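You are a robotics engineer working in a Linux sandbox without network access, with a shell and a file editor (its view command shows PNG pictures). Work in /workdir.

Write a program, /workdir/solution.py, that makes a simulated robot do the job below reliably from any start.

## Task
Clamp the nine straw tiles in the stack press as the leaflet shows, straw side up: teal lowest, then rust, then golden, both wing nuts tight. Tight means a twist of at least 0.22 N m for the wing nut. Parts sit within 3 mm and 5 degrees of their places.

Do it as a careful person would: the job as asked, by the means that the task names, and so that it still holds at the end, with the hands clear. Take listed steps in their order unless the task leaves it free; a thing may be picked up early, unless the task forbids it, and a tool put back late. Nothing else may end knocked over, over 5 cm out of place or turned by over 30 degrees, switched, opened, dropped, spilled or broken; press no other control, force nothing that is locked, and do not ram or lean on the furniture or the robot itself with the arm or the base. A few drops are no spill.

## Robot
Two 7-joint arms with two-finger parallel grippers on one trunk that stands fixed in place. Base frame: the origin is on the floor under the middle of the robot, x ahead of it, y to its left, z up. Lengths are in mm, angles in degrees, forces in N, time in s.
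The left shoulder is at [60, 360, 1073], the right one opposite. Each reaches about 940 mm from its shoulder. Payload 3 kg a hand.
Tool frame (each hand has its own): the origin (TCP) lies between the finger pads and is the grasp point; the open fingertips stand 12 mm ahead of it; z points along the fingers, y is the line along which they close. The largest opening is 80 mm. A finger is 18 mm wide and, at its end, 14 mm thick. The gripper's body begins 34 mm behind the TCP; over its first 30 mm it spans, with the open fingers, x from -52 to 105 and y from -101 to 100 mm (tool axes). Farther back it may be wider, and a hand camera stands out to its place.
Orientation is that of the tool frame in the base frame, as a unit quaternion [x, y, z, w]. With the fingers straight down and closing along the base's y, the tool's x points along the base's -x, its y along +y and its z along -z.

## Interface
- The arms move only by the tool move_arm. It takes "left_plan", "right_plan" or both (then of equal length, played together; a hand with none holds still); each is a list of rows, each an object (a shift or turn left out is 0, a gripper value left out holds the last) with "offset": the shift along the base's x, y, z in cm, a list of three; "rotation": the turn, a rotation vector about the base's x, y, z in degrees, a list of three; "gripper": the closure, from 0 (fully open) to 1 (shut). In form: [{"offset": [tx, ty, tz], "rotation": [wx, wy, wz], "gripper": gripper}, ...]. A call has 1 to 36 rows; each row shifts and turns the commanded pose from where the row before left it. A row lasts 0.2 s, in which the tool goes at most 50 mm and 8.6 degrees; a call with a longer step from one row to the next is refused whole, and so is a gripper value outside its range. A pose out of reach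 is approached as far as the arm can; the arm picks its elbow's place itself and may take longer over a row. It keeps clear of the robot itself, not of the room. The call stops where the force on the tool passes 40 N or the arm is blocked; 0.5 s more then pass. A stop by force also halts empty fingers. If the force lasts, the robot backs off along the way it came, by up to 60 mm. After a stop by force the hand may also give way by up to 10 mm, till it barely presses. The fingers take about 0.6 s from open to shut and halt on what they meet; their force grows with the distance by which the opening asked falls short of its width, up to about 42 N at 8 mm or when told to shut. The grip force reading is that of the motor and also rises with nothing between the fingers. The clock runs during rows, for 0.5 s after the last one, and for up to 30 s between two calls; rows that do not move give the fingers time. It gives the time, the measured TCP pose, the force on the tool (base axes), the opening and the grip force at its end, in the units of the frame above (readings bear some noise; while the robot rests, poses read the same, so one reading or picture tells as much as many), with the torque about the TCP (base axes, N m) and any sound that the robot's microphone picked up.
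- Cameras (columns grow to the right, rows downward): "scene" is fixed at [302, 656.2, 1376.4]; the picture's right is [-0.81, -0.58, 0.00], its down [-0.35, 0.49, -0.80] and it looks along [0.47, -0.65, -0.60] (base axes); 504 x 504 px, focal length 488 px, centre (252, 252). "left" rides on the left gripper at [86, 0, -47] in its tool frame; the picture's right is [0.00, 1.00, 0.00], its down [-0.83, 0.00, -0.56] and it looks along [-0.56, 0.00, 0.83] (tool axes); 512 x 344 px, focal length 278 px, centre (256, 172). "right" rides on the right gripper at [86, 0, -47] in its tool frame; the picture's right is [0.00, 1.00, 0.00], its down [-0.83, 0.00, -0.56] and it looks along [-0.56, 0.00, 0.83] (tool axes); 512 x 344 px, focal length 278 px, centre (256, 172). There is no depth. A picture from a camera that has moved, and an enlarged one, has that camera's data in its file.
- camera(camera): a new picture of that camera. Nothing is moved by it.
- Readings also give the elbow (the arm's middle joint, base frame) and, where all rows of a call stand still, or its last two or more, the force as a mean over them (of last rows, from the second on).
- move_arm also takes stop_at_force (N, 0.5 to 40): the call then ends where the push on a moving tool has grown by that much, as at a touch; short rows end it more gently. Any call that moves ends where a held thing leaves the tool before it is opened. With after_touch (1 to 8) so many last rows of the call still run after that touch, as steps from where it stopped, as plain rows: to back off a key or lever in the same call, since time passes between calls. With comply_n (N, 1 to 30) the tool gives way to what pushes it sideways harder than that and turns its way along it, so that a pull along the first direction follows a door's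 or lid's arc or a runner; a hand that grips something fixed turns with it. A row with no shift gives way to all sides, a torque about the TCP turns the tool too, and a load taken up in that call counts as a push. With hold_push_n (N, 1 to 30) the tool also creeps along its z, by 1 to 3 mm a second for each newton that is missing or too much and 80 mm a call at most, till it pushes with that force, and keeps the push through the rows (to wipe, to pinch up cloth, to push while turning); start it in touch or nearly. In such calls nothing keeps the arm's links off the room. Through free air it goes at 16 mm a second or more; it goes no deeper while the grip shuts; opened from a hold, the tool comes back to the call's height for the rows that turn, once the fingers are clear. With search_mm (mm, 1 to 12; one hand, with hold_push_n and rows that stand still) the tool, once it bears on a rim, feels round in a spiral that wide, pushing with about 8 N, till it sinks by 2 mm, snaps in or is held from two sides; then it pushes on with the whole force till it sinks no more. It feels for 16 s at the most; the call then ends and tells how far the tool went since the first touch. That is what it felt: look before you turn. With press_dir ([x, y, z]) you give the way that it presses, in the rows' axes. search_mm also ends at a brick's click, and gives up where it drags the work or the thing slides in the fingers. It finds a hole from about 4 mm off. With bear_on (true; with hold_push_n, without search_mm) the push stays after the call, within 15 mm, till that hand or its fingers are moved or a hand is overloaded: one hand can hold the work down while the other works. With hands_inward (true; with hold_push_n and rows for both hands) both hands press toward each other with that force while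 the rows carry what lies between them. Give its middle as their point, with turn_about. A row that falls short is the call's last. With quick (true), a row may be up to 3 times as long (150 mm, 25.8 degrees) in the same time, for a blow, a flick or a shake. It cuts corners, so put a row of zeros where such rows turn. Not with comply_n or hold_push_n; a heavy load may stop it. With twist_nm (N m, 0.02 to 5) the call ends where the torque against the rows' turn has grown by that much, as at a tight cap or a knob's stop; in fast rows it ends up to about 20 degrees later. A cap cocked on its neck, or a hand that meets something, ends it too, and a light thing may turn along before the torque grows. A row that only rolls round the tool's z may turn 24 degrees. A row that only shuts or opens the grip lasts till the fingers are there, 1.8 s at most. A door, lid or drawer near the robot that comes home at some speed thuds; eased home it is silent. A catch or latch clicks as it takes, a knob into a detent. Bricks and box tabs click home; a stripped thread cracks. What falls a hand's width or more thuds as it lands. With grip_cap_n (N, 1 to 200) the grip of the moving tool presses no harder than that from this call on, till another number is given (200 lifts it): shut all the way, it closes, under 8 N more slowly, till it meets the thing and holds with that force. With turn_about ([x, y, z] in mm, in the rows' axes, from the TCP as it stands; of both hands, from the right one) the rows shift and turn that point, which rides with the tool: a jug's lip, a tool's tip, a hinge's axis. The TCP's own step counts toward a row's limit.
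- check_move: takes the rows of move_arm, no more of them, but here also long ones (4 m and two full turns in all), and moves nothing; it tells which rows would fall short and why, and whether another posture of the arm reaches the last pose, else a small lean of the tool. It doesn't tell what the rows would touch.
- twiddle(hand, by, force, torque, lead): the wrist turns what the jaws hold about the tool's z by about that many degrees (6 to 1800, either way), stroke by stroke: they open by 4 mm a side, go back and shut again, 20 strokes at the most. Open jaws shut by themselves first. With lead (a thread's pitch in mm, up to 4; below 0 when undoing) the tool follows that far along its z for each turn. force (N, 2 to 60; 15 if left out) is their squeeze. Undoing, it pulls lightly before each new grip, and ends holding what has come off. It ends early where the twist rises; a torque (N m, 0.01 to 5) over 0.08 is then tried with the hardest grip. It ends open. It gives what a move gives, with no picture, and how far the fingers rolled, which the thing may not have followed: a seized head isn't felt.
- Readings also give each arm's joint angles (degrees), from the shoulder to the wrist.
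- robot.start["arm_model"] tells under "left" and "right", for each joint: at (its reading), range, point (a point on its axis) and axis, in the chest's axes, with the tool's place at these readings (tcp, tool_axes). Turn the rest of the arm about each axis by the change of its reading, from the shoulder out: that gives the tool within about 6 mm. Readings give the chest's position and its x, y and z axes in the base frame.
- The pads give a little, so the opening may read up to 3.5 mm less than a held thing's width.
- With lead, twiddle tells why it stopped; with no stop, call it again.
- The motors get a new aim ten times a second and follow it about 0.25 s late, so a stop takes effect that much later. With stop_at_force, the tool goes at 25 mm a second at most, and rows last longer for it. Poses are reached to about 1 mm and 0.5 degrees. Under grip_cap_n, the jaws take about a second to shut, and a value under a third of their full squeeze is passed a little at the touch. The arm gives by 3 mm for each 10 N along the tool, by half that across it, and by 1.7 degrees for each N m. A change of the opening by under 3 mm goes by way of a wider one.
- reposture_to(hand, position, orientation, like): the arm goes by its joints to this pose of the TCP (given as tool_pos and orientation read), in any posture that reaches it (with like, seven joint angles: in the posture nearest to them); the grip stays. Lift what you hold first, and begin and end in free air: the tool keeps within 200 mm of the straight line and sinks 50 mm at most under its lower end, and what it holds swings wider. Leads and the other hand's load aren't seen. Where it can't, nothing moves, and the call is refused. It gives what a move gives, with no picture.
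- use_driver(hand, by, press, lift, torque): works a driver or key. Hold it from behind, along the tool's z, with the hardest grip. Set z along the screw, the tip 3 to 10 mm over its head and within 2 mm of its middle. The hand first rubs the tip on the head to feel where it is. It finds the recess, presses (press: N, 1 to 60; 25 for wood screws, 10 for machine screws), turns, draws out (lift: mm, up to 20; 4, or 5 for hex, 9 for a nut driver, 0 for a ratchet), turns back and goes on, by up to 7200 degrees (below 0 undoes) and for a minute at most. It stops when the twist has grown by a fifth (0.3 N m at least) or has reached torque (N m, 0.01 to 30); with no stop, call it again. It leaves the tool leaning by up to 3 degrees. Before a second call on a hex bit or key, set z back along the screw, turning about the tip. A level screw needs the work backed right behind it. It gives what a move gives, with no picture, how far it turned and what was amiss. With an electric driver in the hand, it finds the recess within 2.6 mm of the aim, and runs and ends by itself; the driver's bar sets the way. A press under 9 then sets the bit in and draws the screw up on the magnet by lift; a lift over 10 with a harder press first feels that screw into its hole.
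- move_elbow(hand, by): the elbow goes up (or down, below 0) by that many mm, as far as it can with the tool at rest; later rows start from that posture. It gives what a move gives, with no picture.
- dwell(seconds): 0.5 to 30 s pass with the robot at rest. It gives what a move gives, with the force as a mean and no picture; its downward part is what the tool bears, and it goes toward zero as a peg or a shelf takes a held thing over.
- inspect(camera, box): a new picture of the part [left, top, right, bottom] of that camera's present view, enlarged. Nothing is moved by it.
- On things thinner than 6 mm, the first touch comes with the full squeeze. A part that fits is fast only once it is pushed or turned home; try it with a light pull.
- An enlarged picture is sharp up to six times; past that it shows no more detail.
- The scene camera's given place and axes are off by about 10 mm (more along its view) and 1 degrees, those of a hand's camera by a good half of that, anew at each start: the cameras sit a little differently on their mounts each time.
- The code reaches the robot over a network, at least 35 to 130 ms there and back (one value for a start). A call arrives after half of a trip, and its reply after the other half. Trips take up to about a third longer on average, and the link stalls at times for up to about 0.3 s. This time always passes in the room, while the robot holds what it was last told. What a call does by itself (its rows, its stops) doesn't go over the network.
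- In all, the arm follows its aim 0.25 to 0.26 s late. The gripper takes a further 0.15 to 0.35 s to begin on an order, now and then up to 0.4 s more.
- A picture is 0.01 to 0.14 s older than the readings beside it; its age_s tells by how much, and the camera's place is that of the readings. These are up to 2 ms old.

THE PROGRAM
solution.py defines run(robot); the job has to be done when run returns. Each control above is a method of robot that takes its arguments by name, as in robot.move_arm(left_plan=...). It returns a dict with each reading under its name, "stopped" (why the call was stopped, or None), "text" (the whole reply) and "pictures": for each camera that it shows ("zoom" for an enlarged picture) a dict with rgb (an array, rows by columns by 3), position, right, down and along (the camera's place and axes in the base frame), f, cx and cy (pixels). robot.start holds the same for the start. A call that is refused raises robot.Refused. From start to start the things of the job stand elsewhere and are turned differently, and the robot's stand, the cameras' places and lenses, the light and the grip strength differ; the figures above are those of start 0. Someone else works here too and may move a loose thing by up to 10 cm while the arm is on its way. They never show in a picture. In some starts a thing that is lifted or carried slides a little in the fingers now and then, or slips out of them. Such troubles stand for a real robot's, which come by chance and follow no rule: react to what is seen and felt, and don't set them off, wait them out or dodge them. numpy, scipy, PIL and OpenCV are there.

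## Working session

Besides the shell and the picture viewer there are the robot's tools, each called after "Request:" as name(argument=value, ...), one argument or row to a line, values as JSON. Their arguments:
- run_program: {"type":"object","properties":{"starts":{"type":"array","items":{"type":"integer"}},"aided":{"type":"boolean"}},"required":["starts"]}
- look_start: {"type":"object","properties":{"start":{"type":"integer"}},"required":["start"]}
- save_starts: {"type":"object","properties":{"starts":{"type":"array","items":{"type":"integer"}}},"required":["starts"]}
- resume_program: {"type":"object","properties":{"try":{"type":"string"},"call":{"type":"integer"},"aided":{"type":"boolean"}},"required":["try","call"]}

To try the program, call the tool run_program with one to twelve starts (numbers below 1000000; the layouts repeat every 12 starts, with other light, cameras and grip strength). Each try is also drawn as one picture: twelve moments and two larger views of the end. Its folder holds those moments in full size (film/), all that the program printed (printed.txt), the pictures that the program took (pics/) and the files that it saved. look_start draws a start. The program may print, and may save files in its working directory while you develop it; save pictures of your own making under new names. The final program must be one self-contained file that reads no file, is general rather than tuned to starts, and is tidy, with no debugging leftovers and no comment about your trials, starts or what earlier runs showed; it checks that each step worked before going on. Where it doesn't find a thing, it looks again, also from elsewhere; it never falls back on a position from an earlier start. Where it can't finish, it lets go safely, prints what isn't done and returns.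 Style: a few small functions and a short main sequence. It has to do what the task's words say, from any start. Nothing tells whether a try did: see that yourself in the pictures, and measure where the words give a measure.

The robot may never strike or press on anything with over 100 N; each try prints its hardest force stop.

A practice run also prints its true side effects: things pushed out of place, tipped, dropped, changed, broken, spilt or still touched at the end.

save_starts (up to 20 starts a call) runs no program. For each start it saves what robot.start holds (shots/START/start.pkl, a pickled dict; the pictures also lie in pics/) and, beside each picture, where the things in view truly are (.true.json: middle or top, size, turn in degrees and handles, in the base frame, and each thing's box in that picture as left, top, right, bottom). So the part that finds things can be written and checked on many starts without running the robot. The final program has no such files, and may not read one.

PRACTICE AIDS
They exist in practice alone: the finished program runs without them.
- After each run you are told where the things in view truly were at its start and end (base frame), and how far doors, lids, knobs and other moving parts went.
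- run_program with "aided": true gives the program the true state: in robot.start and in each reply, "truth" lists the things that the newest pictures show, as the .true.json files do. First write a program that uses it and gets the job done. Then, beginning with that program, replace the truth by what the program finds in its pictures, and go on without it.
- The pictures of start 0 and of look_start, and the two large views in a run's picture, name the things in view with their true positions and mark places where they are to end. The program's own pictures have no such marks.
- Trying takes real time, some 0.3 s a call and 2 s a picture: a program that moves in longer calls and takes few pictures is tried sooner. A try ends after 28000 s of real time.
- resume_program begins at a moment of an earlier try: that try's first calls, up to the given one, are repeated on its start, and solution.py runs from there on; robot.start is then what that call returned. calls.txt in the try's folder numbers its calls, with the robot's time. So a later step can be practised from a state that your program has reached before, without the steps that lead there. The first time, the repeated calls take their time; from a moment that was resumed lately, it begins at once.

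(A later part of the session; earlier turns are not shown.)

```bash
cd /workdir && cat src/40_parts.py src/60_plan.py; cat dev/hooks.py; cat dev/x.py; cat dev/build.sh; cat tmp/show.sh; cat tmp/ed.py
```

```text
# ---------------------------------------------------------------- the parts
# Each part's origin is the middle of its underside, with x along its length.

TABLE, BAR_TOP, STUD_TIP = 740, 94, 109  # above the floor; above the table
STUDS, POCKETS, BEAD, PITCH = (110, -110), (0, 60, -60), 2, 1.25
WING = [(8.5, 3), (17.5, 6), (20.8, 17.5), (18.8, 21.5), (13, 21.5), (6, 10.5)]

# tool: the tool's pose in the part's frame; span: between the fingers; slack: how much less that may turn out
Grip = namedtuple("Grip", "cost tool span slack", defaults=[4.5])


def grips(span, tip_gap, offsets=(0,), leans=(0,), yaws=(0,), cost=0):
    """Grips with the fingertips tip_gap above the part's underside, at these offsets along it."""
    return [Grip(cost + abs(lean) / 5 + abs(offset - np.mean(offsets)) / 5,
                 hand_pose(offset, 0, tip_gap + 9 * abs(np.sin(np.radians(lean))), yaw, lean) @ pose(z=-12), span)
            for offset, lean, yaw in product(offsets, leans, yaws)]


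class Kind:
    """size: length, width, height; turns: its symmetry about z; tints: see TINTS."""

    def __init__(self, name, size, outline, tints, turns, grips=(), footprint=None):
        self.name, self.size, self.outline = name, np.array(size), outline
        self.tints, self.turns, self.grips = tints, turns, grips
        self.footprint = rectangle(*size[:2]) if footprint is None else np.array(footprint)
        self.boxes = [np.array([(-0.5, -0.5, 0), (0.5, 0.5, 1)]) * size]
        shares = np.linspace(0, 1, int(size[1] / 8) + 2)
        border = rim(self.footprint, size[2], 4)[:, 0]
        self.surface = np.vstack([border * [1, share, 1] for share in shares])


class Thing:
    def __init__(self, kind, at):
        self.kind, self.at = kind, at

    def corners(self):
        return apply(self.at, np.pad(self.kind.footprint, ((0, 0), (0, 1))))

    def lies_flat(self):
        return self.at[2, 3] < TABLE + 3 and tilt_of(self.at) < 3

    def covers(self, points, margin):
        return (abs(apply(inv(self.at), points)[..., :2]) < self.kind.size[:2] / 2 + margin).all(-1)


def beads(z):
    return np.vstack([rim(rectangle(179, 56), z + BEAD)]
                     + [rim(rectangle(49.6, 49.6, x)[::-1], z + BEAD) for x in POCKETS])


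def plank(height):
    return np.vstack([prism(rectangle(254, 56), 0, height)]
                     + [rim(circle(9.7, x)[::-1], height) for x in STUDS])


def caul():
    edges = plank(12)
    return np.vstack([edges[(abs(edges[:, 0, 0]) > 90) | (edges[:, 0, 2] < 12)], beads(12)])


def ring(diameter, bore, height):
    return np.vstack([prism(circle(diameter, count=36), 0, height), rim(circle(bore)[::-1], height)])


def wings():
    wing = prism(WING, -2.2, 2.2, 1.5)
    wing = wing[(wing[:, 0, 0] > 9) & (abs(wing[:, 1, 2]) < 0.5)]
    return np.vstack([moved(wing, pose(rz=turn) @ pose(rx=90)) for turn in (0, 180)])


def tile(name, *tints):
    return Kind(name, (48, 48, 10), prism(rectangle(48, 48), 0, 10, spacing=2), tints, 4,
                grips(48, 3.5, range(-15, 16, 5), range(-35, 26, 5)))


LEANS = range(-30, 21, 10)
PLANK_GRIPS = grips(56, 2, range(-80, -39, 10), LEANS)
BASE = Kind("base", (270, 90, 22), np.vstack([beads(22), rounded_block(270, 90, 22, 3)]
            + [prism(circle(8, x), 80, STUD_TIP - 2, rims=()) for x in STUDS]), ("grey", "brass"), 2)
BASE.boxes += [np.array([(x - 4, -4, 22), (x + 4, 4, STUD_TIP)]) for x in STUDS]
BASE.surface = np.vstack([BASE.surface] + [np.c_[circle(8, x, 8), [z] * 8]
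                                           for x in STUDS for z in range(STUD_TIP, 20, -5)])
CAUL = Kind("caul", (254, 56, 12), caul(), ("straw", "brass", "plywood"), 2, PLANK_GRIPS)
for board in (BASE, CAUL):
    board.boxes.append(np.array([(-90, -28, 0), (90, 28, board.size[2] + BEAD)]))
BAR = Kind("pressure bar", (254, 56, 18), plank(18), ("walnut", "rust"), 2, PLANK_GRIPS)
TEAL, RUST = tile("teal tile", "teal"), tile("rust tile", "rust", "walnut")
GOLDEN = tile("golden tile", "straw", "brass")
HUB_GRIPS = grips(17, 3, yaws=(22.5, -22.5))
ROUGH_GRIPS = [grip._replace(slack=34) for grip in grips(42, 2, leans=LEANS, yaws=range(0, 360, 30), cost=50)]
NUT = Kind("wing nut", (42, 17.6, 22), np.vstack([ring(17.6, 8.4, 10), wings()]), ("brass", "straw"), 2,
           HUB_GRIPS + grips(42, 6, leans=LEANS, yaws=[90]) + ROUGH_GRIPS,
           [(-21, -3), (0, -10), (21, -3), (21, 3), (0, 10), (-21, 3)])
WASHER = Kind("washer", (24, 24, 8), ring(24, 9.3, 8), ("grey", "plywood"), 12,
              grips(24, 1.5, leans=LEANS), circle(24))
PLANKS, TILES = (CAUL, BAR), (TEAL, RUST, GOLDEN)
LOOSE = {CAUL: 2, BAR: 1, TEAL: 3, RUST: 3, GOLDEN: 3, NUT: 2, WASHER: 2}  # how many there are of each

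# Parts that have fallen over are put right in their first grip; the others serve to get them into the open.
# A toppled nut has its wings towards +y.
FLIPPED = tile("upturned tile", "plywood")
FLIPPED.grips = grips(48, 3.5, cost=-50) + FLIPPED.grips
TOPPLED = Kind("toppled wing nut", (42, 24, 18), None, (), 1,
               [Grip(0, pose(y=2) @ grip.tool, 41) for grip in grips(41, 0.3, leans=[10], yaws=[-90])] + ROUGH_GRIPS)
NEARLY_UPRIGHT = pose(y=-11, z=10, rx=-95)
NUT_SOLIDS = [[(x, y, z - 11) for x, y in circle(17.6) for z in (0, 10)],
              *([(side * x, y, z - 11) for x, z in WING for y in (-2.2, 2.2)] for side in (1, -1))]
NUT_RESTS = [(NUT, pose(z=11)), (TOPPLED, pose(z=7.5, rx=-122)),
             *((TOPPLED, pose(z=8.8, rx=-7) @ pose(ry=roll) @ pose(rx=-90)) for roll in (18, -18))]


# ---------------------------------------------------------------- choosing grips

OPEN_BY, SHUT = 10, 5
Way = namedtuple("Way", "cost at")  # at: the one of the part's like poses to which the grip is fitted
Carry = namedtuple("Carry", "cost hand grip thing start end final", defaults=[True])


def best_way(hand, kind, grip, at, obstacles, tilts):
    """The cheapest way for the hand to hold a part at this place, if there is any."""
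    boxes, ways = GRIPPER + fingers(grip.span + OPEN_BY), []
    for turn, tilt in product(np.arange(kind.turns) * 360 / kind.turns, tilts):
        part = at @ pose(rz=turn) @ pose(z=0.5 * kind.size[1] * np.radians(abs(tilt)), rx=tilt)
        tool = part @ grip.tool
        spare = hand.spare_reach(tool)
        feasible = spare >= 0 and apply(tool, corners_of(boxes))[:, 2].min() > TABLE
        room = clearance(tool, boxes, obstacles) if feasible else 0
        if room > 1.5:
            twist = abs(hand.stance(tool)[3] - hand.middle_yaw(tool))
            wallward = max(0, -apply(tool, [0, 0, -207])[1] - 420)
            cost = 40 / min(room, 10) + max(0, 12 - spare) / 2 + 3 * abs(tilt) + twist / 100 + wallward / 4
            ways.append(Way(cost, part))
    return min(ways, key=lambda way: way.cost, default=None)


def ways_at(hands, kind, at, obstacles, tilts=(0,)):
    """The best way for each hand and each numbered grip that works at this place."""
    floor = Thing(kind, at).corners()[:, 2].min()
    obstacles = obstacles[(obstacles[:, 2] > floor + 3) & (norm(obstacles[:, :2] - at[:2, 3], axis=1) < 300)]
    ways = {(hand, number): best_way(hand, kind, grip, at, obstacles, tilts)
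            for hand in hands if norm(at[:3, 3] - hand.shoulder) < 1050 for number, grip in enumerate(kind.grips)}
    return {key: way for key, way in ways.items() if way}


def cheapest(thing, starts, ends):
    """The cheapest carry with a hand and a grip that work at both ends, if there is any."""
    carries = []
    for (hand, number), start in starts.items():
        if (hand, number) in ends:
            grip, end = thing.kind.grips[number], ends[hand, number]
            carries.append(Carry(grip.cost + start.cost + end.cost, hand, grip, thing, start.at, end.at))
    return min(carries, key=lambda carry: carry.cost, default=None)


def free_spots(bench, thing, near, margin=25):
    """Poses on the open table in front, square to the press, the nearest first."""
    obstacles, yaw = bench.obstacles(thing), yaw_of(bench.stack[0].at)
    places = level_grid((600, 800), (-360, 391), TABLE, margin + 5).reshape(-1, 3)
    for place in sorted(places, key=lambda place: norm(place - near)):
        if not Thing(thing.kind, pose(*place, rz=yaw)).covers(obstacles, margin).any():
            yield pose(*place, rz=yaw)


def plan_carry(bench, hands, thing, ends):
    """A carry straight to the press or, if that is better, to a spot from where there is one; else None."""
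    obstacles = bench.obstacles(thing)
    starts = ways_at(hands, thing.kind, thing.at, obstacles)
    direct = cheapest(thing, starts, ends)
    limit = direct.cost - 25 if direct else np.inf
    if not starts or limit < min(way.cost for way in ends.values()) + 8:
        return direct
    relays = []
    for spot in islice(free_spots(bench, thing, thing.at[:3, 3]), 80):
        there = ways_at(hands, thing.kind, spot, obstacles)
        first, second = cheapest(thing, starts, there), cheapest(thing, there, ends)
        if first and second and second.cost < limit:
            relays.append(first._replace(cost=first.cost + second.cost + 100, final=False))
        if len(relays) == 5:
            break
    return min(relays, key=lambda carry: carry.cost, default=direct)


def homeward(hand, thing):
    """The direction from a part to the hand's shoulder, as a yaw."""
    return hand.middle_yaw(thing.at) - 135 * hand.sign


def can_touch(hand, tool, obstacles):
    return (hand.spare_reach(tool) > 6 and apply(tool, corners_of(GRIPPER))[:, 2].min() > TABLE + 10
            and clearance(tool, GRIPPER + fingers(SHUT), obstacles) > 6)


def touches(hand, thing, obstacles):
    """Poses of the tool with the fingertips on top of a part, the handiest first."""
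    offsets = (0, -0.32, 0.32)
    stances = product(offsets, offsets, range(-60, 61, 15), range(10, 46, 5), range(-165, 181, 15))
    for x, y, turn, lean, spin in sorted(stances, key=lambda stance: np.abs(stance) @ (80, 80, 0.5, 1, 1)):
        tool = hand_pose(0, 0, 0, homeward(hand, thing) + turn, -lean) @ pose(rz=spin)
        tips = apply(tool, corners_of(fingers(SHUT)))
        contact = tips[tips[:, 2] < tips[:, 2].min() + 0.1].mean(0)
        tool = pose(*apply(thing.at, [x, y, 1] * thing.kind.size) - contact) @ tool
        if can_touch(hand, tool, obstacles):
            yield tool


def plan_drag(bench, hand, thing):
    """For a part that cannot be gripped where it lies: the tool's pose on it, and a shift to a better place."""
    obstacles, drags = bench.obstacles(thing), []
    for distance, turn in product(range(20, 151, 10), range(-90, 91, 15)):
        shift = apply(pose(rz=homeward(hand, thing) + turn), [distance, 0, 0])
        met = np.any([Thing(thing.kind, pose(*part) @ thing.at).covers(obstacles, 3)
                      for part in np.linspace(0.2 * shift, shift, 5)], 0)
        if not (obstacles[met, 2] > TABLE + 20).any() and thing.at[0, 3] + shift[0] > 600:
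            drags.append((distance + abs(turn) / 3 + 200 * met.any(), *shift))
    tools = list(islice(touches(hand, thing, obstacles), 20))
    for shares in ((1, 0.6), (1,)):  # best is a shift that also serves if the part falls short
        shifts = (shift for shift in np.reshape(sorted(drags), (-1, 4))[:, 1:]
                  if all(ways_at([hand], thing.kind, pose(*s * shift) @ thing.at, obstacles) for s in shares))
        for shift, tool in product(islice(shifts, 5), tools):
            if all(can_touch(hand, pose(*part) @ tool, obstacles) for part in np.linspace(0.25 * shift, shift, 4)):
                return tool, shift[:2]
    raise Trouble(f"the {thing.kind.name} lies where it cannot be gripped")


def safe_spot(bench, hand):
    """A pose on the open table at which the hand can put down what it holds."""
    kind, obstacles = hand.load.kind, bench.obstacles()
    grip = Grip(0, inv(hand.load.at), hand.width)
    for margin, limit in ((25, 8), (15, 12), (8, 40)):
        for spot, turn in product(free_spots(bench, hand.load, (600, 120 * hand.sign, TABLE), margin), (0, 180)):
            way = best_way(hand, kind, grip, spot @ pose(rz=turn), obstacles, (0,))
            if way and way.cost < limit:
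                return way.at
    raise Trouble(f"there is no room for the {kind.name}")


# ---- dev hooks
import pickle, time, sys, os
exec(open('/workdir/dev/draw.py').read())
np.set_printoptions(precision=1, suppress=True, linewidth=200)
DEV = dict(n=0, clock=0.0, log=open('dev.txt', 'w', buffering=1))
def log(*a, echo=False):
    print('%6.1f' % DEV['clock'], *a, file=DEV['log'])
    if echo: print('%6.1f' % DEV['clock'], *a)
def caller(skip=('play', 'move', 'settle', 'travel', 'go', 'rise', 'roll', 'bear_down', '_play', '_fit', 'refit', 'wrapped', 'set_width', 'shut_on', '<listcomp>', '<genexpr>', '<dictcomp>')):
    f = sys._getframe(2); last = ''
    while f.f_code.co_name in skip: last = f.f_code.co_name; f = f.f_back
    return f.f_code.co_name + '.' + last
_note0, _play0, _fit0 = Hand.note, Hand.play, fit
def _note(self, reply):
    DEV['clock'] = reply.get('clock', DEV['clock']); self.reply = reply
    t = reply.get('text', '').lower()
    for w in ('crack', 'thud', 'click', 'sound', 'heard'):
        if w in t and DEV['clock'] > 0: log('SOUND', t[max(0, t.index(w) - 40):t.index(w) + 60].replace('\n', ' ')); break
    return _note0(self, reply)
def _play(self, rows, **o):
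    t0 = time.time()
    stop = _play0(self, rows, **o)
    if time.time() - t0 > 15: log('SLOW', round(time.time() - t0), caller())
    log(self.side[0], caller(), len(rows), o or '', self.stance(self.at), 'w', self.width, 'F', self.force, 'M', self.moment.round(2).tolist(), 'q', np.int32(self.reply[self.side+'_joint angles']), 'el', np.int32(self.reply[self.side+'_elbow']), (stop or '')[:150])
    if self.side == 'right': DEV['elbow'] = min(DEV.get('elbow', 0), self.reply['right_elbow'][1])
    return stop
def _fit(outline, guess, views, spread, reach, *a, **k):
    at, share = _fit0(outline, guess, views, spread, reach, *a, **k)
    who = caller()
    if not who.startswith(('detect', 'fit_fallen', 'match_nut')):
        DEV['n'] += 1
        log('  fit', DEV['n'], who, 'change', vec(inv(guess) @ at).round(2).tolist(), 'share %.2f' % share, 'at', vec(at))
        cv2.imwrite('fit%03d.jpg' % DEV['n'], draw(views[0], outline, at, sc=2)[..., ::-1], [1, 85])
        pickle.dump((outline, guess, [(v.rgb, v.f, v.centre, v.camera, v.blockers) for v in views], spread, reach, at, share, who), open('fit%03d.pkl' % DEV['n'], 'wb'))
    return at, share
Hand.note, Hand.play, fit = _note, _play, _fit
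def _trouble(self, *a):
    Exception.__init__(self, *a); DEV['troubles'] = DEV.get('troubles', 0) + 1; log('TROUBLE', str(a[0])[:150], echo=DEV['troubles'] < 7)
Trouble.__init__ = _trouble
def wrap(cls, name, before=None, after=None):
    f = getattr(cls, name)
    def wrapped(self, *a, **k):
        if before: before(self, *a)
        r = f(self, *a, **k)
        if after: after(self, r, *a)
        return r
    setattr(cls, name, wrapped)
wrap(Fitter, 'drag', lambda F, t: log('drag', t.kind.name, t.at[:2, 3]))
wrap(Fitter, 'take', lambda F, c: log('carry' if c.final else 'relay', c.thing.kind.name, c.hand.side, round(c.cost), c.hand.stance(c.start @ c.grip.tool), c.hand.stance(c.end @ c.grip.tool) if c.end is not None else ''))
wrap(Fitter, 'lower', None, lambda F, r, h, tool: log('short', h.load.kind.name, round((h.at @ h.load.at - tool @ h.load.at)[2, 3], 1), r))
def _step(F, k, x, z):
    save_state(F, 'state_%d_%d.pkl' % (z, x)); log('STEP', z, x)
wrap(Fitter, 'add', _step)
def save_state(F, name='state.pkl'):
    b = F.bench; T = lambda ts: [(t.kind.name, t.at) for t in ts]
    pickle.dump((T(b.stack), T(b.loose), b.clutter, b.leaflet, [(h.mount_error, T([h.load] if h.load else []), h.height_error) for h in F.hands]), open(name, 'wb'))
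def load_state(F, name):
    K = {k.name: k for k in (BASE, FLIPPED, TOPPLED, *LOOSE)}; T = lambda ts: [Thing(K[n], a) for n, a in ts]; b = F.bench
    s, l, b.clutter, b.leaflet, hs = pickle.load(open(name, 'rb')); b.stack, b.loose = T(s), T(l)
    for h, (e, ld, he) in zip(F.hands, hs): h.mount_error = e; h.load = (T(ld) or [None])[0]; h.height_error = he
wrap(Hand, 'feel_wall', None, lambda h, r, way: log('WALL', r))
wrap(Hand, 'twist', None, lambda h, r: log('TWIST', h.side, '%.2f' % r))
def truth_of(F, h, name, place):
    T = h.robot.camera(camera=h.side).get('truth', [])
    T = [t for t in T if name in t['name']]
    if not T: return None
    t = min(T, key=lambda t: norm(np.array(t['centre']) - place)); return np.array(t['centre']) - place, t['yaw'], t['tilt']
_match0 = match_nut
def match_nut(view, guess):
    r = _match0(view, guess); DEV['n'] += 1; log('  match', DEV['n'], r[0].name, vec(r[1]), '%.2f' % r[2])
    pickle.dump((None, guess, [(v.rgb, v.f, v.centre, v.camera, v.blockers) for v in [view]], 0, 0, r[1], r[2], 'match'), open('fit%03d.pkl' % DEV['n'], 'wb'))
    return r
wrap(Fitter, 'turn_over', lambda F, h: log('turn over'))
wrap(Fitter, 'stand_up', lambda F, h: log('stand up'))
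wrap(Fitter, 'put_right', lambda F, t: log('put right', t.kind.name, vec(t.at)))
wrap(Screwing, 'leave', lambda S: log('NUT', S.hand.side, 'yaw %.0f' % (S.hand.stance(S.hand.at)[3] - S.hand.middle_yaw(S.hand.at)), 'level %.1f' % (S.tool[2, 3] - 755), 'w', S.hand.width))
def _fallen(b, views, kind):
    DEV['n'] += 1; log('FALLEN?', kind.name, DEV['n']); T = lambda ts: [(t.kind.name, t.at) for t in ts]
    pickle.dump((kind.name, [(v.rgb, v.f, v.centre, v.camera, v.blockers) for v in views], T(b.stack), T(b.loose), b.clutter, b.leaflet), open('fallen%03d.pkl' % DEV['n'], 'wb'))
wrap(Bench, 'find_fallen', _fallen)
class Overtime(Exception): pass
_note1 = Hand.note
def _note2(self, reply):
    if reply.get('clock', 0) > DEV.get('limit', 2700): raise Overtime
    return _note1(self, reply)
Hand.note = _note2
_run = run
def run(robot):
    try: DEV.get('main', _run)(robot)
    except Overtime: print('OVERTIME')

def anyhow(F, kind): return {key: Way(0, None) for key in product(F.hands, range(len(kind.grips)))}
def topple(F, n):
    global BAR_TOP
    BAR_TOP = 70
    for layer in ((CAUL, 0, 24), (CAUL, 0, 38), (BAR, 0, 52)): persist(F, F.add, *layer)
    for k in range(6):
        def step():
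            c = F.fetch(NUT, {key: Way(0, None) for key in product(F.hands, (0, 1))}); h = c.hand
            log('GOT IT', k, echo=True)
            if k == 5: return F.set_down(h, safe_spot(F.bench, h))
            h.play([{'rotation': [5, 5 * (-1) ** k, 0]}] * (1 + k % 3) + [{}])
            h.set_width(40); h.load = None; log('dropped', k)
        persist(F, step); F.recover()
def clear(F, kind, on):
    def again():
        for _ in range(5):
            F.find(kind)
            if not F.bench.strays(): break
            F.put_right(F.bench.strays()[0])
        log('CLEARED' if not F.bench.misses(kind) and not F.bench.strays() else 'MISSING', kind.name, on, echo=True)
    persist(F, again)
def heaps(F, n):
    rng = np.random.default_rng(n); F.preview = lambda c: None
    for k, (kind, on) in enumerate([(TEAL, 'flip'), (RUST, 'base'), (GOLDEN, 'tile'), (TEAL, 'edge'), (CAUL, 'plank'), (RUST, 'tile'), (GOLDEN, 'flip')]):
        def step():
            ends = {key: w for key, w in anyhow(F, kind).items() if abs(F.hands[0].stance(kind.grips[key[1]].tool)[4]) < (1 if on == 'flip' else 11) and (on != 'flip' or abs(kind.grips[key[1]].tool[0, 3]) < 1)}
            c = F.fetch(kind, ends); h = c.hand
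            if on == 'flip': return F.turn_over(h)
            others = sorted([t for t in F.bench.loose if t.kind in (PLANKS if on == 'plank' else TILES)], key=lambda t: norm(t.at[:2, 3] - [680, 250 * h.sign]))
            a = rng.uniform(0, 6.3)
            xy = {'base': apply(F.base, [rng.uniform(-50, 0), rng.uniform(-8, 8), 0])[:2], 'edge': apply(F.base, [-20, 55, 0])[:2], 'plank': others[0].at[:2, 3] + [35, 10]}.get(on, others[0].at[:2, 3] + rng.uniform(22, 36) * np.array([np.cos(a), np.sin(a)]))
            part = h.at @ h.load.at
            F.go(h, pose(*xy - part[:2, 3], 45) @ h.at); h.set_width(80); h.load = None; log('dropped', kind.name, on, xy)
        persist(F, step); F.recover(); clear(F, kind, on)
def near(F, n):
    real = Hand.spare_reach
    Hand.spare_reach = lambda h, at: real(h, at) - 25 * (sys._getframe(1).f_code.co_name == 'bring_near')
    for x in STUDS: persist(F, F.bring_near, x); log('BASE', vec(F.base), echo=True)
    Hand.spare_reach = real
def ontop(F, n):
    rng = np.random.default_rng(n)
    for kind, under in ((TEAL, RUST), (TEAL, GOLDEN)):
        def step():
            c = F.fetch(kind, {key: w for key, w in anyhow(F, kind).items() if abs(F.hands[0].stance(kind.grips[key[1]].tool)[4]) < 1}); h = c.hand
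            t = min((t for t in F.bench.loose if t.kind is under), key=lambda t: norm(t.at[:2, 3] - [680, -280]))
            F.set_down(h, pose(*t.at[:2, 3] + rng.uniform(-18, 18, 2), TABLE + 10, rz=yaw_of(h.at @ h.load.at))); F.bench.loose.pop(); log('laid on', t.at[:2, 3])
            F.survey(590, -280); log('SEEN', [(t.kind.name, vec(t.at)[:3]) for t in F.bench.loose if t.kind in TILES])
        persist(F, step)
        if n % 2: break
    for layer in list(layers())[:7]: persist(F, F.add, *layer)
    log('ONTOP DONE', echo=True)
def main(robot):
    n = int(os.getcwd().split('start')[-1])
    if not 100 <= n < 500: return _run(robot)
    F = Fitter(robot); DEV['limit'] = 1800
    try:
        for h in F.hands: F.calibrate(h)
        if n >= 300: near(F, n)
        [0, topple, heaps, ontop, lambda F, n: 0][n // 100](F, n)
    except Trouble: log('GAVE UP', echo=True)
DEV['main'] = main
#!/bin/bash
cd /workdir; cat src/[0-9]*.py "$@" > solution.py; python3 -m py_compile solution.py && wc -l solution.py
#!/bin/bash
# show.sh run from to [grep -v pattern] [width]
sed 's/ q \[[^]]*\] el \[[^]]*\]//; s/{[^}]*}//; s/ M \[[^]]*\]//; s/stopped in row //; s/(\(left\|right\) hand): //; s/  */ /g' /workdir/runs/$1/dev.txt | awk -v a=$2 -v b=$3 '$1>=a && $1<=b' | grep -v "${4:-survey\|park\|find_fallen}" | cut -c1-${5:-140}
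def sub(f, a, b):
    s = open(f).read(); assert s.count(a) >= 1, (f, a[:60]); open(f, 'w').write(s.replace(a, b, 1))
def between(f, a, z, b):
    s = open(f).read(); i = s.index(a); j = s.index(z, i) if z else len(s); open(f, 'w').write(s[:i] + b + s[j:])
G,V,E,P,D,H,L,A,N,M=['/workdir/src/'+n+'.py' for n in '10_geometry 20_view 30_edges 40_parts 45_detect 50_hand 60_plan 70_actions 80_nuts 90_main'.split()]
K='/workdir/dev/hooks.py'
```

```bash
cd /workdir && ls runs/030_start75 && sed -n 340,410p runs/030_start75/calls.txt | cut -c1-170; ls runs/030_start75/pics | tr '\n' ' ' | cut -c1-2500
```

```text
calls.txt
film
film.png
pics
printed.txt
solution.py
340 666.4 s move_arm
341 674.4 s move_arm
342 675.1 s move_arm
343 677.1 s move_arm
344 677.1 s camera
345 678.3 s move_arm
346 685.9 s move_arm
347 687.0 s move_arm
348 690.0 s move_arm
349 691.7 s move_arm
350 693.5 s move_arm
351 693.5 s camera
352 695.7 s move_arm
353 699.0 s move_arm
354 700.5 s move_arm
355 700.5 s camera
356 701.9 s move_arm
357 704.3 s move_arm
358 706.0 s move_arm
359 707.8 s move_arm
360 711.2 s move_arm
361 711.3 s camera
362 712.8 s move_arm
363 721.7 s move_arm
364 723.2 s move_arm
365 725.0 s move_arm
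366 725.0 s camera
367 727.2 s move_arm
368 732.2 s move_arm
369 737.1 s move_arm
370 737.2 s camera
371 738.6 s move_arm
372 739.8 s move_arm
373 742.1 s move_arm
374 743.9 s move_arm
375 745.6 s move_arm
376 749.3 s move_arm
377 750.4 s move_arm
378 750.5 s camera
379 752.0 s move_arm
380 759.0 s move_arm
381 760.8 s move_arm
382 762.5 s move_arm
383 762.6 s camera
384 771.7 s move_arm
385 776.1 s move_arm
386 781.1 s move_arm
387 782.2 s move_arm
388 782.3 s camera
389 783.7 s move_arm
390 787.5 s move_arm
391 788.6 s move_arm
392 789.8 s move_arm
393 791.5 s move_arm
394 793.3 s move_arm
395 799.2 s move_arm
396 800.3 s move_arm
397 800.4 s camera
398 801.9 s move_arm
399 805.4 s move_arm
400 806.6 s move_arm
401 808.4 s move_arm
402 810.2 s move_arm
403 811.9 s move_arm
404 815.3 s move_arm
405 815.3 s camera
406 818.8 s move_arm
407 822.8 s move_arm
408 826.0 s move_arm
409 826.0 s camera
410 828.6 s move_arm
000_left.json 000_left.png 000_right.json 000_right.png 000_scene.json 000_scene.png 005_left.json 005_left.png 007_left.json 007_left.png 010_left.json 010_left.png 012_left.json 012_left.png 015_left.json 015_left.png 017_left.json 017_left.png 022_left.json 022_left.png 027_right.json 027_right.png 030_right.json 030_right.png 032_right.json 032_right.png 035_right.json 035_right.png 037_right.json 037_right.png 041_right.json 041_right.png 046_right.json 046_right.png 050_right.json 050_right.png 060_right.json 060_right.png 079_right.json 079_right.png 084_right.json 084_right.png 094_right.json 094_right.png 112_right.json 112_right.png 117_right.json 117_right.png 125_right.json 125_right.png 137_right.json 137_right.png 142_left.json 142_left.png 147_left.json 147_left.png 156_left.json 156_left.png 164_left.json 164_left.png 171_right.json 171_right.png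 180_right.json 180_right.png 199_right.json 199_right.png 204_right.json 204_right.png 211_right.json 211_right.png 231_right.json 231_right.png 235_right.json 235_right.png 244_right.json 244_right.png 259_right.json 259_right.png 262_left.json 262_left.png 267_left.json 267_left.png 275_left.json 275_left.png 283_left.json 283_left.png 287_right.json 287_right.png 296_right.json 296_right.png 312_right.json 312_right.png 316_right.json 316_right.png 322_right.json 322_right.png 338_right.json 338_right.png 343_right.json 343_right.png 350_right.json 350_right.png 365_right.json 365_right.png 375_left.json 375_left.png 377_left.json 377_left.png 381_left.json 381_left.png 391_left.json 391_left.png 398_left.json 398_left.png 403_left.json 403_left.png 409_left.json 409_left.png 414_left.json 414_left.png 418_right.json 418_right.png 427_right.json 427_right.png 432_right.json 432_right.png 438_left.json 438_left.png 447_left.json 447_left.png 455_left.json 455_left.png 460_right.json 460_right.png 463_right.json 463_right.png 467_left.json 467_left.png 471_right.json 471_right.png 474_right.json 474_right.png 484_left.json 484_left.png 488_right.json 488_right.png 493_right.json 493_right.png 497_left.json 497_left.png 501_right.json 501_right.png 504_right.json 504_right.png 508_left.json 508_left.png 512_left.json 512_left.png 516_left.json 516_left.png 521_left.json 521_left.png 525_right.json 525_right.png 528_right.json 528_right.png 534_left.json 534_left.png 538_right.json 538_right.png 541_right.json 541_right.png 546_left.json 546_left.png 552_left.json 552_left.png 557_right.json 557_rig
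```

```bash
cd /workdir && python3 - <<'E'
import os
L=[l.split() for l in open('runs/030_start75/calls.txt')]
pics=sorted(p for p in os.listdir('runs/030_start75/pics') if p.endswith('png') and not p.startswith('000'))
cams=[l for l in L if l[3]=='camera']
print(len(pics),len(cams))
for p,c in list(zip(pics,cams))[36:66]: print(p,c[0],c[1], end=' | ')
print()
for l in L[296:342]: print(l[0],l[1],l[3][:4],end=' | ')
E
cat tmp/sheet.py | head -20
```

```text
169 169
262_left.png 224 427.6 | 267_left.png 228 434.7 | 275_left.png 236 449.8 | 283_left.png 243 468.3 | 287_right.png 247 480.8 | 296_right.png 255 494.7 | 312_right.png 270 518.2 | 316_right.png 274 525.9 | 322_right.png 280 537.1 | 338_right.png 295 560.4 | 343_right.png 299 570.0 | 350_right.png 306 583.2 | 365_right.png 320 605.6 | 375_left.png 329 640.3 | 377_left.png 331 646.3 | 381_left.png 335 657.1 | 391_left.png 344 677.1 | 398_left.png 351 693.5 | 403_left.png 355 700.5 | 409_left.png 361 711.3 | 414_left.png 366 725.0 | 418_right.png 370 737.2 | 427_right.png 378 750.5 | 432_right.png 383 762.6 | 438_left.png 388 782.3 | 447_left.png 397 800.4 | 455_left.png 405 815.3 | 460_right.png 409 826.0 | 463_right.png 412 832.1 | 467_left.png 416 842.4 | 
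297 568.2 move | 298 570.0 move | 299 570.0 came | 300 571.4 move | 301 573.8 move | 302 575.7 move | 303 577.5 move | 304 582.0 move | 305 583.1 move | 306 583.2 came | 307 584.7 move | 308 585.8 move | 309 592.4 move | 310 593.5 move | 311 594.7 move | 312 595.8 move | 313 597.0 move | 314 598.1 move | 315 599.3 move | 316 600.5 move | 317 601.6 move | 318 603.8 move | 319 605.5 move | 320 605.6 came | 321 608.7 move | 322 613.5 move | 323 620.4 move | 324 621.6 move | 325 629.1 move | 326 630.9 move | 327 633.2 move | 328 640.2 move | 329 640.3 came | 330 646.3 move | 331 646.3 came | 332 648.3 move | 333 655.3 move | 334 657.1 move | 335 657.1 came | 336 658.4 move | 337 661.7 move | 338 662.9 move | 339 664.6 move | 340 666.4 move | 341 674.4 move | 342 675.1 move | import sys,glob,numpy as np,cv2
# sheet.py out ncol scale files...
out,n,sc=sys.argv[1],int(sys.argv[2]),float(sys.argv[3]); fs=sys.argv[4:]
ims=[]
for f in fs:
    im=cv2.imread(f); im=cv2.resize(im,None,fx=sc,fy=sc,interpolation=cv2.INTER_AREA)
    cv2.putText(im,f.split('/')[-1][:-4],(3,12),0,.4,(0,255,255),1); ims.append(im)
H=max(i.shape[0] for i in ims);W=max(i.shape[1] for i in ims)
ims=[cv2.copyMakeBorder(i,0,H-i.shape[0],0,W-i.shape[1],0) for i in ims]
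while len(ims)%n: ims.append(np.zeros((H,W,3),np.uint8))
cv2.imwrite(out,np.vstack([np.hstack(ims[i:i+n]) for i in range(0,len(ims),n)]))
```

```bash
cd /workdir/runs/030_start75/pics && python3 /workdir/tmp/sheet.py /workdir/tmp/s.png 3 0.8 365_right.png 375_left.png 377_left.png 381_left.png 391_left.png 398_left.png 403_left.png 409_left.png 414_left.png
```

```text
(no output)
```

View /workdir/tmp/s.png

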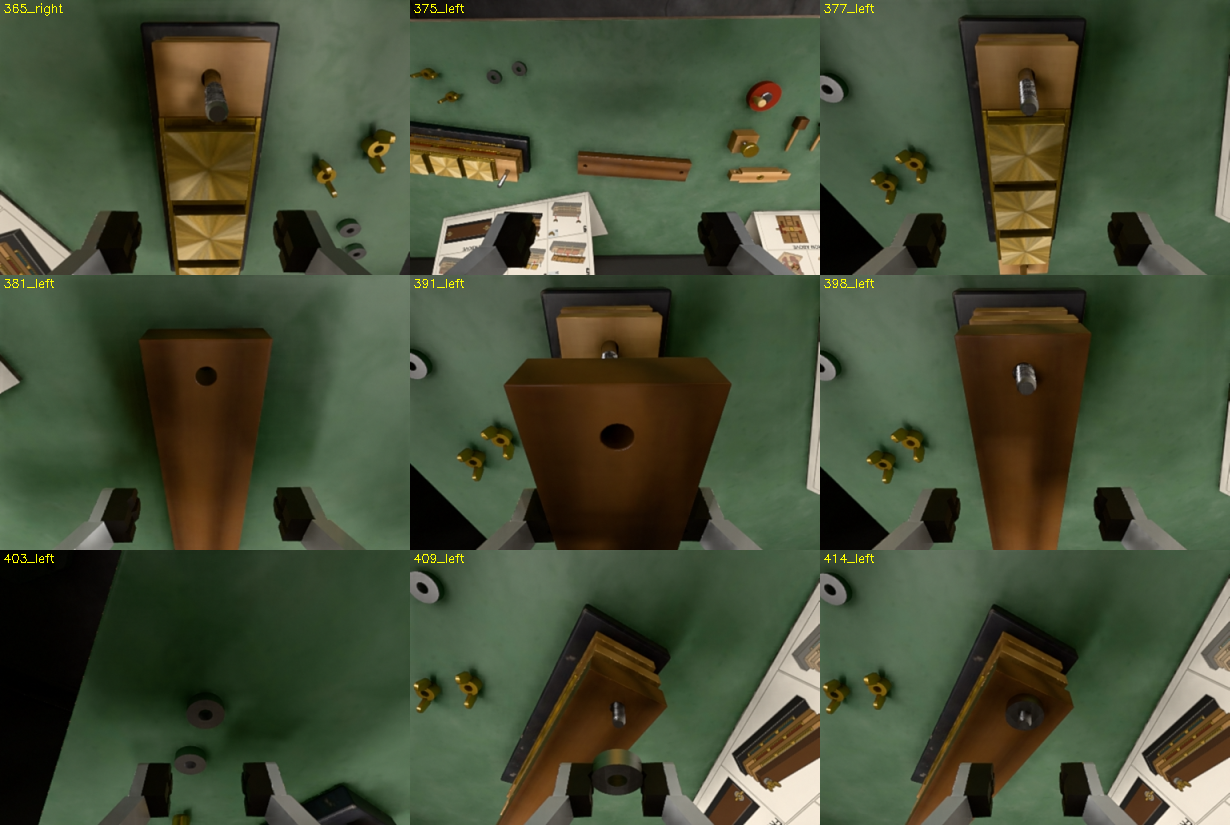

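```bash
cd /workdir/runs/030_start75/pics && python3 /workdir/tmp/sheet.py /workdir/tmp/s.png 3 0.8 432_right.png 438_left.png 447_left.png 455_left.png 460_right.png 463_right.png 467_left.png 471_right.png 474_right.png 484_left.png 488_right.png 497_left.png; sed -n 384,440p ../calls.txt | awk '{printf "%s %s %s | ", $1,$2,substr($4,1,4)}'
```

```text
384 771.7 move | 385 776.1 move | 386 781.1 move | 387 782.2 move | 388 782.3 came | 389 783.7 move | 390 787.5 move | 391 788.6 move | 392 789.8 move | 393 791.5 move | 394 793.3 move | 395 799.2 move | 396 800.3 move | 397 800.4 came | 398 801.9 move | 399 805.4 move | 400 806.6 move | 401 808.4 move | 402 810.2 move | 403 811.9 move | 404 815.3 move | 405 815.3 came | 406 818.8 move | 407 822.8 move | 408 826.0 move | 409 826.0 came | 410 828.6 move | 411 832.0 move | 412 832.1 came | 413 834.8 move | 414 839.1 move | 415 842.3 move | 416 842.4 came | 417 845.2 move | 418 848.3 move | 419 852.1 move | 420 852.3 came | 421 854.7 move | 422 857.8 move | 423 857.9 came | 424 869.2 move | 425 873.1 move | 426 880.3 move | 427 881.7 move | 428 889.2 move | 429 891.0 move | 430 893.2 move | 431 900.6 move | 432 900.6 came | 433 903.3 move | 434 906.6 move | 435 909.8 move | 436 909.9 came | 437 912.5 move | 438 915.9 move | 439 917.1 move | 440 917.1 came | 
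```

View /workdir/tmp/s.png

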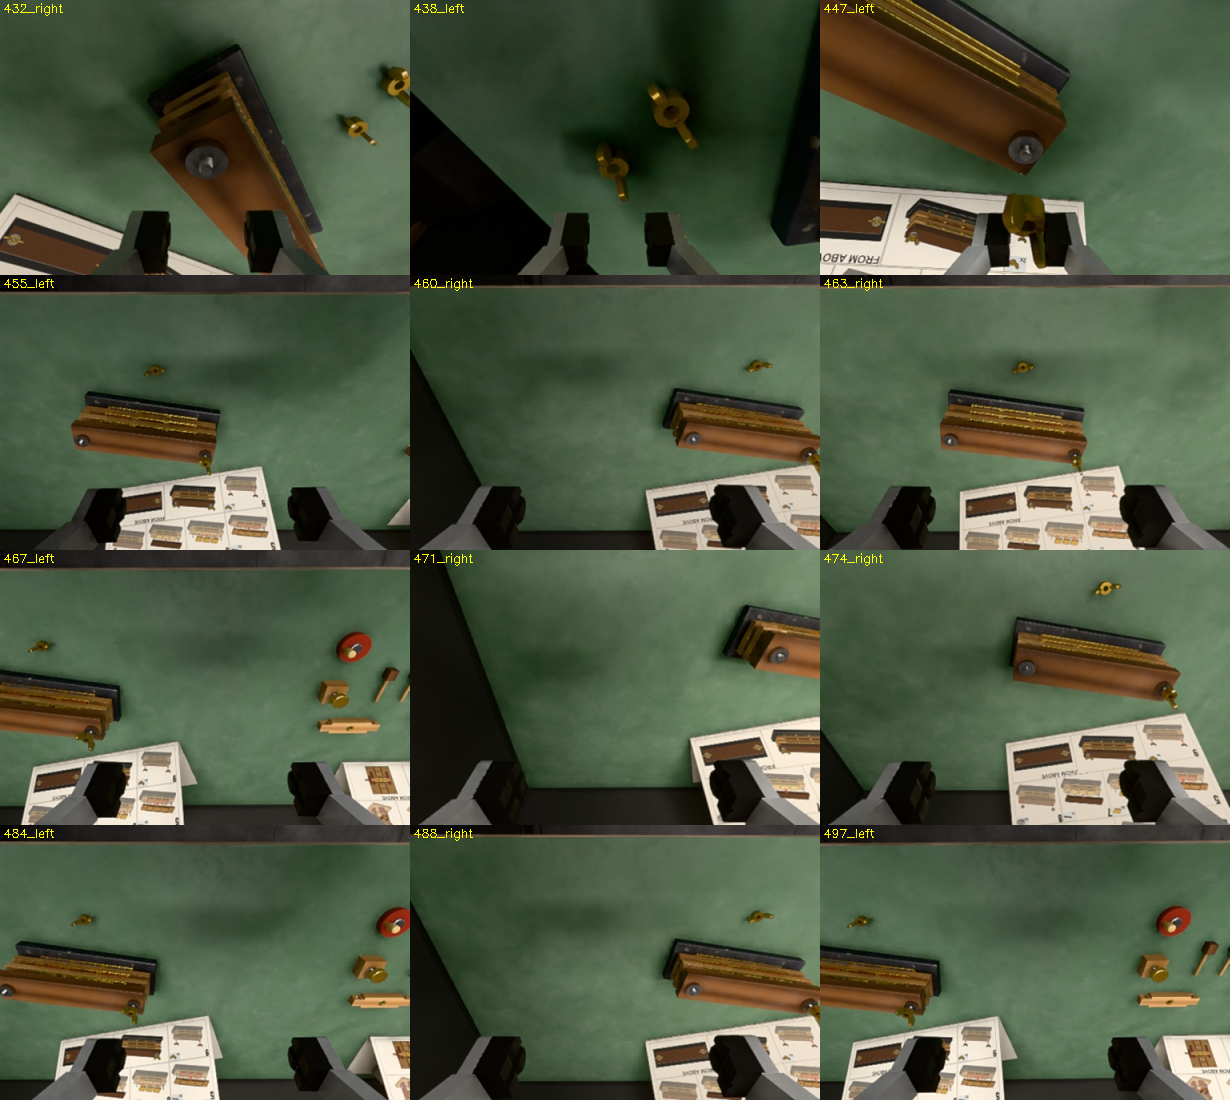

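```bash
cd /workdir && cat > solution.py <<'E'
def run(robot):
    s = robot.start
    print(s.get("stopped"))
    print([l for l in s["text"].split("\n") if not l.startswith(("right", "chest"))][:14])
    robot.camera(camera="left")
    robot.inspect(camera="left", box=[170, 200, 342, 344])
E
```

```text
(no output)
```

Request:
resume_program(
  try="030_start75",
  call=400,
)

```text
start 75: the program ran to its end; ended at 807 s after 2 calls; force stops 0; side effects: none; picture: runs/031_start75/film.png
truly, at the start (base frame, mm): iron press base middle [778.0, -39.0, 795.0], turned -100.0 degrees; teal straw tile middle [736.0, -310.0, 745.0], turned -87.0 degrees; teal straw tile middle [625.0, -233.0, 745.0], turned -78.0 degrees; teal straw tile middle [885.0, -395.0, 745.0], turned -102.0 degrees; beaded caul middle [625.0, 301.0, 747.0], turned -74.0 degrees; rust straw tile middle [593.0, -388.0, 745.0], turned -74.0 degrees; rust straw tile middle [737.0, -231.0, 745.0], turned -115.0 degrees; rust straw tile middle [883.0, -298.0, 745.0], turned -64.0 degrees; beaded caul middle [736.0, 273.0, 747.0], turned -91.0 degrees; golden straw tile middle [834.0, -225.0, 745.0], turned -96.0 degrees; golden straw tile middle [664.0, -314.0, 745.0], turned -88.0 degrees; golden straw tile middle [741.0, -434.0, 745.0], turned -70.0 degrees; dark pressure bar middle [866.0, 321.0, 749.0], turned -96.0 degrees; thick washer middle [615.0, 115.0, 744.0], turned -91.0 degrees; thick washer middle [629.0, 67.0, 744.0], turned -89.0 degrees; wing nut middle [665.0, -23.0, 751.0], turned -75.0 degrees
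truly, at the end (base frame, mm): iron press base middle [777.0, -39.0, 795.0], turned -100.0 degrees; teal straw tile middle [767.0, -98.0, 767.0], turned -10.0 degrees; teal straw tile middle [777.0, -40.0, 767.0], turned -100.0 degrees; teal straw tile middle [787.0, 20.0, 767.0], turned -10.0 degrees; beaded caul middle [777.0, -40.0, 779.0], turned -100.0 degrees; rust straw tile middle [766.0, -99.0, 789.0], turned -10.0 degrees; rust straw tile middle [777.0, -39.0, 789.0], turned -100.0 degrees; rust straw tile middle [786.0, 19.0, 789.0], turned -10.0 degrees; beaded caul middle [778.0, -40.0, 801.0], turned -100.0 degrees; golden straw tile middle [777.0, -39.0, 811.0], turned -100.0 degrees; golden straw tile middle [768.0, -100.0, 811.0], turned -100.0 degrees; dark pressure bar middle [777.0, -40.0, 825.0], turned 80.0 degrees; thick washer middle [796.0, 69.0, 838.0], turned -94.0 degrees; thick washer middle [758.0, -147.0, 838.0], turned -106.0 degrees; wing nut middle [665.0, -23.0, 751.0], turned -75.0 degrees; wing nut middle [796.0, 69.0, 859.0], turned 26.0 degrees
stopped in row 4 (left hand): the held thing left the tool; the commanded pose is now the measured one
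['clock: 806.6', 'left_tool_pos: [799.7, 70.1, 893.7]', 'left_orientation: [-0.181, 0.983, 0.0, 0.002]', 'left_ft_force: [0.3, -0.2, -0.4]', 'left_moment: [0.0, 0.01, -0.03]', 'left_width: 5.6', 'left_finger_force: 0.0', 'left_joint angles: [24.9, 61.3, -7.1, 48.8, 6.6, 70.1, 40.1]', 'left_elbow: [350.2, 235.2, 1151.3]', "left joints allow a turn about the tool's z of: [260.0, -80.0]", 'stopped in row 4 (left hand): the held thing left the tool; the commanded pose is now the measured one']
```

Request:
resume_program(
  try="030_start75",
  call=399,
)

```text
start 75: the program ran to its end; ended at 806 s after 2 calls; force stops 0; side effects: stack nut2 is still touched; picture: runs/032_start75/film.png
truly, at the start (base frame, mm): iron press base middle [778.0, -39.0, 795.0], turned -100.0 degrees; teal straw tile middle [736.0, -310.0, 745.0], turned -87.0 degrees; teal straw tile middle [625.0, -233.0, 745.0], turned -78.0 degrees; teal straw tile middle [885.0, -395.0, 745.0], turned -102.0 degrees; beaded caul middle [625.0, 301.0, 747.0], turned -74.0 degrees; rust straw tile middle [593.0, -388.0, 745.0], turned -74.0 degrees; rust straw tile middle [737.0, -231.0, 745.0], turned -115.0 degrees; rust straw tile middle [883.0, -298.0, 745.0], turned -64.0 degrees; beaded caul middle [736.0, 273.0, 747.0], turned -91.0 degrees; golden straw tile middle [834.0, -225.0, 745.0], turned -96.0 degrees; golden straw tile middle [664.0, -314.0, 745.0], turned -88.0 degrees; golden straw tile middle [741.0, -434.0, 745.0], turned -70.0 degrees; dark pressure bar middle [866.0, 321.0, 749.0], turned -96.0 degrees; thick washer middle [615.0, 115.0, 744.0], turned -91.0 degrees; thick washer middle [629.0, 67.0, 744.0], turned -89.0 degrees; wing nut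 middle [665.0, -23.0, 751.0], turned -75.0 degrees
truly, at the end (base frame, mm): iron press base middle [778.0, -40.0, 795.0], turned -100.0 degrees; teal straw tile middle [767.0, -98.0, 767.0], turned -10.0 degrees; teal straw tile middle [777.0, -40.0, 767.0], turned -100.0 degrees; teal straw tile middle [788.0, 19.0, 767.0], turned -10.0 degrees; beaded caul middle [777.0, -40.0, 779.0], turned -100.0 degrees; rust straw tile middle [766.0, -99.0, 789.0], turned -10.0 degrees; rust straw tile middle [778.0, -40.0, 789.0], turned -100.0 degrees; rust straw tile middle [787.0, 19.0, 789.0], turned -10.0 degrees; beaded caul middle [778.0, -40.0, 801.0], turned -100.0 degrees; golden straw tile middle [778.0, -40.0, 811.0], turned -100.0 degrees; golden straw tile middle [768.0, -100.0, 811.0], turned -100.0 degrees; dark pressure bar middle [777.0, -40.0, 825.0], turned 80.0 degrees; thick washer middle [797.0, 69.0, 838.0], turned -94.0 degrees; thick washer middle [758.0, -147.0, 838.0], turned -106.0 degrees; wing nut middle [665.0, -23.0, 751.0], turned -75.0 degrees; wing nut middle [797.0, 69.0, 859.0], turned 43.0 degrees
stopped in row 5 (left hand): it sank and bears again, or is held from two sides; the commanded pose is now the measured one
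['clock: 805.4', 'left_tool_pos: [798.9, 69.5, 866.6]', 'left_orientation: [-0.181, 0.983, 0.0, 0.0]', 'left_ft_force: [0.0, 0.0, 0.1]', 'left_mean force: [-0.51, 1.65, 3.46]', 'left_moment: [-0.01, -0.02, -0.02]', 'left_width: 15.8', 'left_finger_force: 23.7', 'left_joint angles: [24.9, 63.4, -7.1, 49.0, 6.8, 68.0, 40.1]', 'left_elbow: [354.9, 234.7, 1140.1]', "left joints allow a turn about the tool's z of: [260.0, -80.0]", 'the left tool went since the first touch: [0.0, 0.0, 0.0]', 'stopped in row 5 (left hand): it sank and bears again, or is held from two sides; the commanded pose is now the measured one']
```

```bash
cd /workdir && grep -h "short wing nut" runs/02[3-9]_start*/dev.txt | awk '{print $5,$6}' | sort -n | tr '\n' ';'; echo; grep -h -B1 "short wing nut" runs/02[3-9]_start*/dev.txt | grep feel_in | sed 's/.*\] //' | sed 's/[0-9.]\+/N/g' | sort | uniq -c
```

```text
-2.2 True;-1.7 True;-1.5 True;-1.4 True;-1.4 True;-1.3 True;-1.3 True;-1.3 True;-1.2 True;-1.2 True;-1.1 True;-1.1 True;-1.0 True;-1.0 True;-1.0 True;-0.9 True;-0.9 True;-0.9 True;-0.9 True;-0.8 True;-0.8 True;-0.7 True;-0.7 True;-0.7 True;-0.7 True;-0.6 False;-0.6 True;-0.6 True;-0.6 True;-0.6 True;-0.5 True;-0.5 True;-0.5 True;-0.4 True;-0.3 True;-0.3 True;-0.3 True;-0.2 True;-0.2 True;-0.2 True;-0.2 True;-0.2 True;-0.1 True;-0.1 True;-0.1 True;-0.0 True;-0.0 True;-0.0 True;0.0 True;0.0 True;0.0 True;0.1 True;0.1 True;0.1 True;0.1 True;0.1 True;0.1 True;0.2 False;0.2 True;0.2 True;0.3 True;0.3 True;0.3 True;0.4 True;0.4 True;0.4 True;0.5 True;0.5 True;0.5 True;0.6 True;0.6 True;0.8 False;1.1 True;1.1 True;1.3 True;1.4 True;1.7 True;
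      2 
     37 stopped in row N (left hand): it sank and bears again, or is held from two sides; the commanded pose is now the measured one
      1 stopped in row N (left hand): the force on the tool passed its limit at N N (the readings are from after the stop); the commanded pose is now the mea
     37 stopped in row N (right hand): it sank and bears again, or is held from two sides; the commanded pose is now the measured one
```

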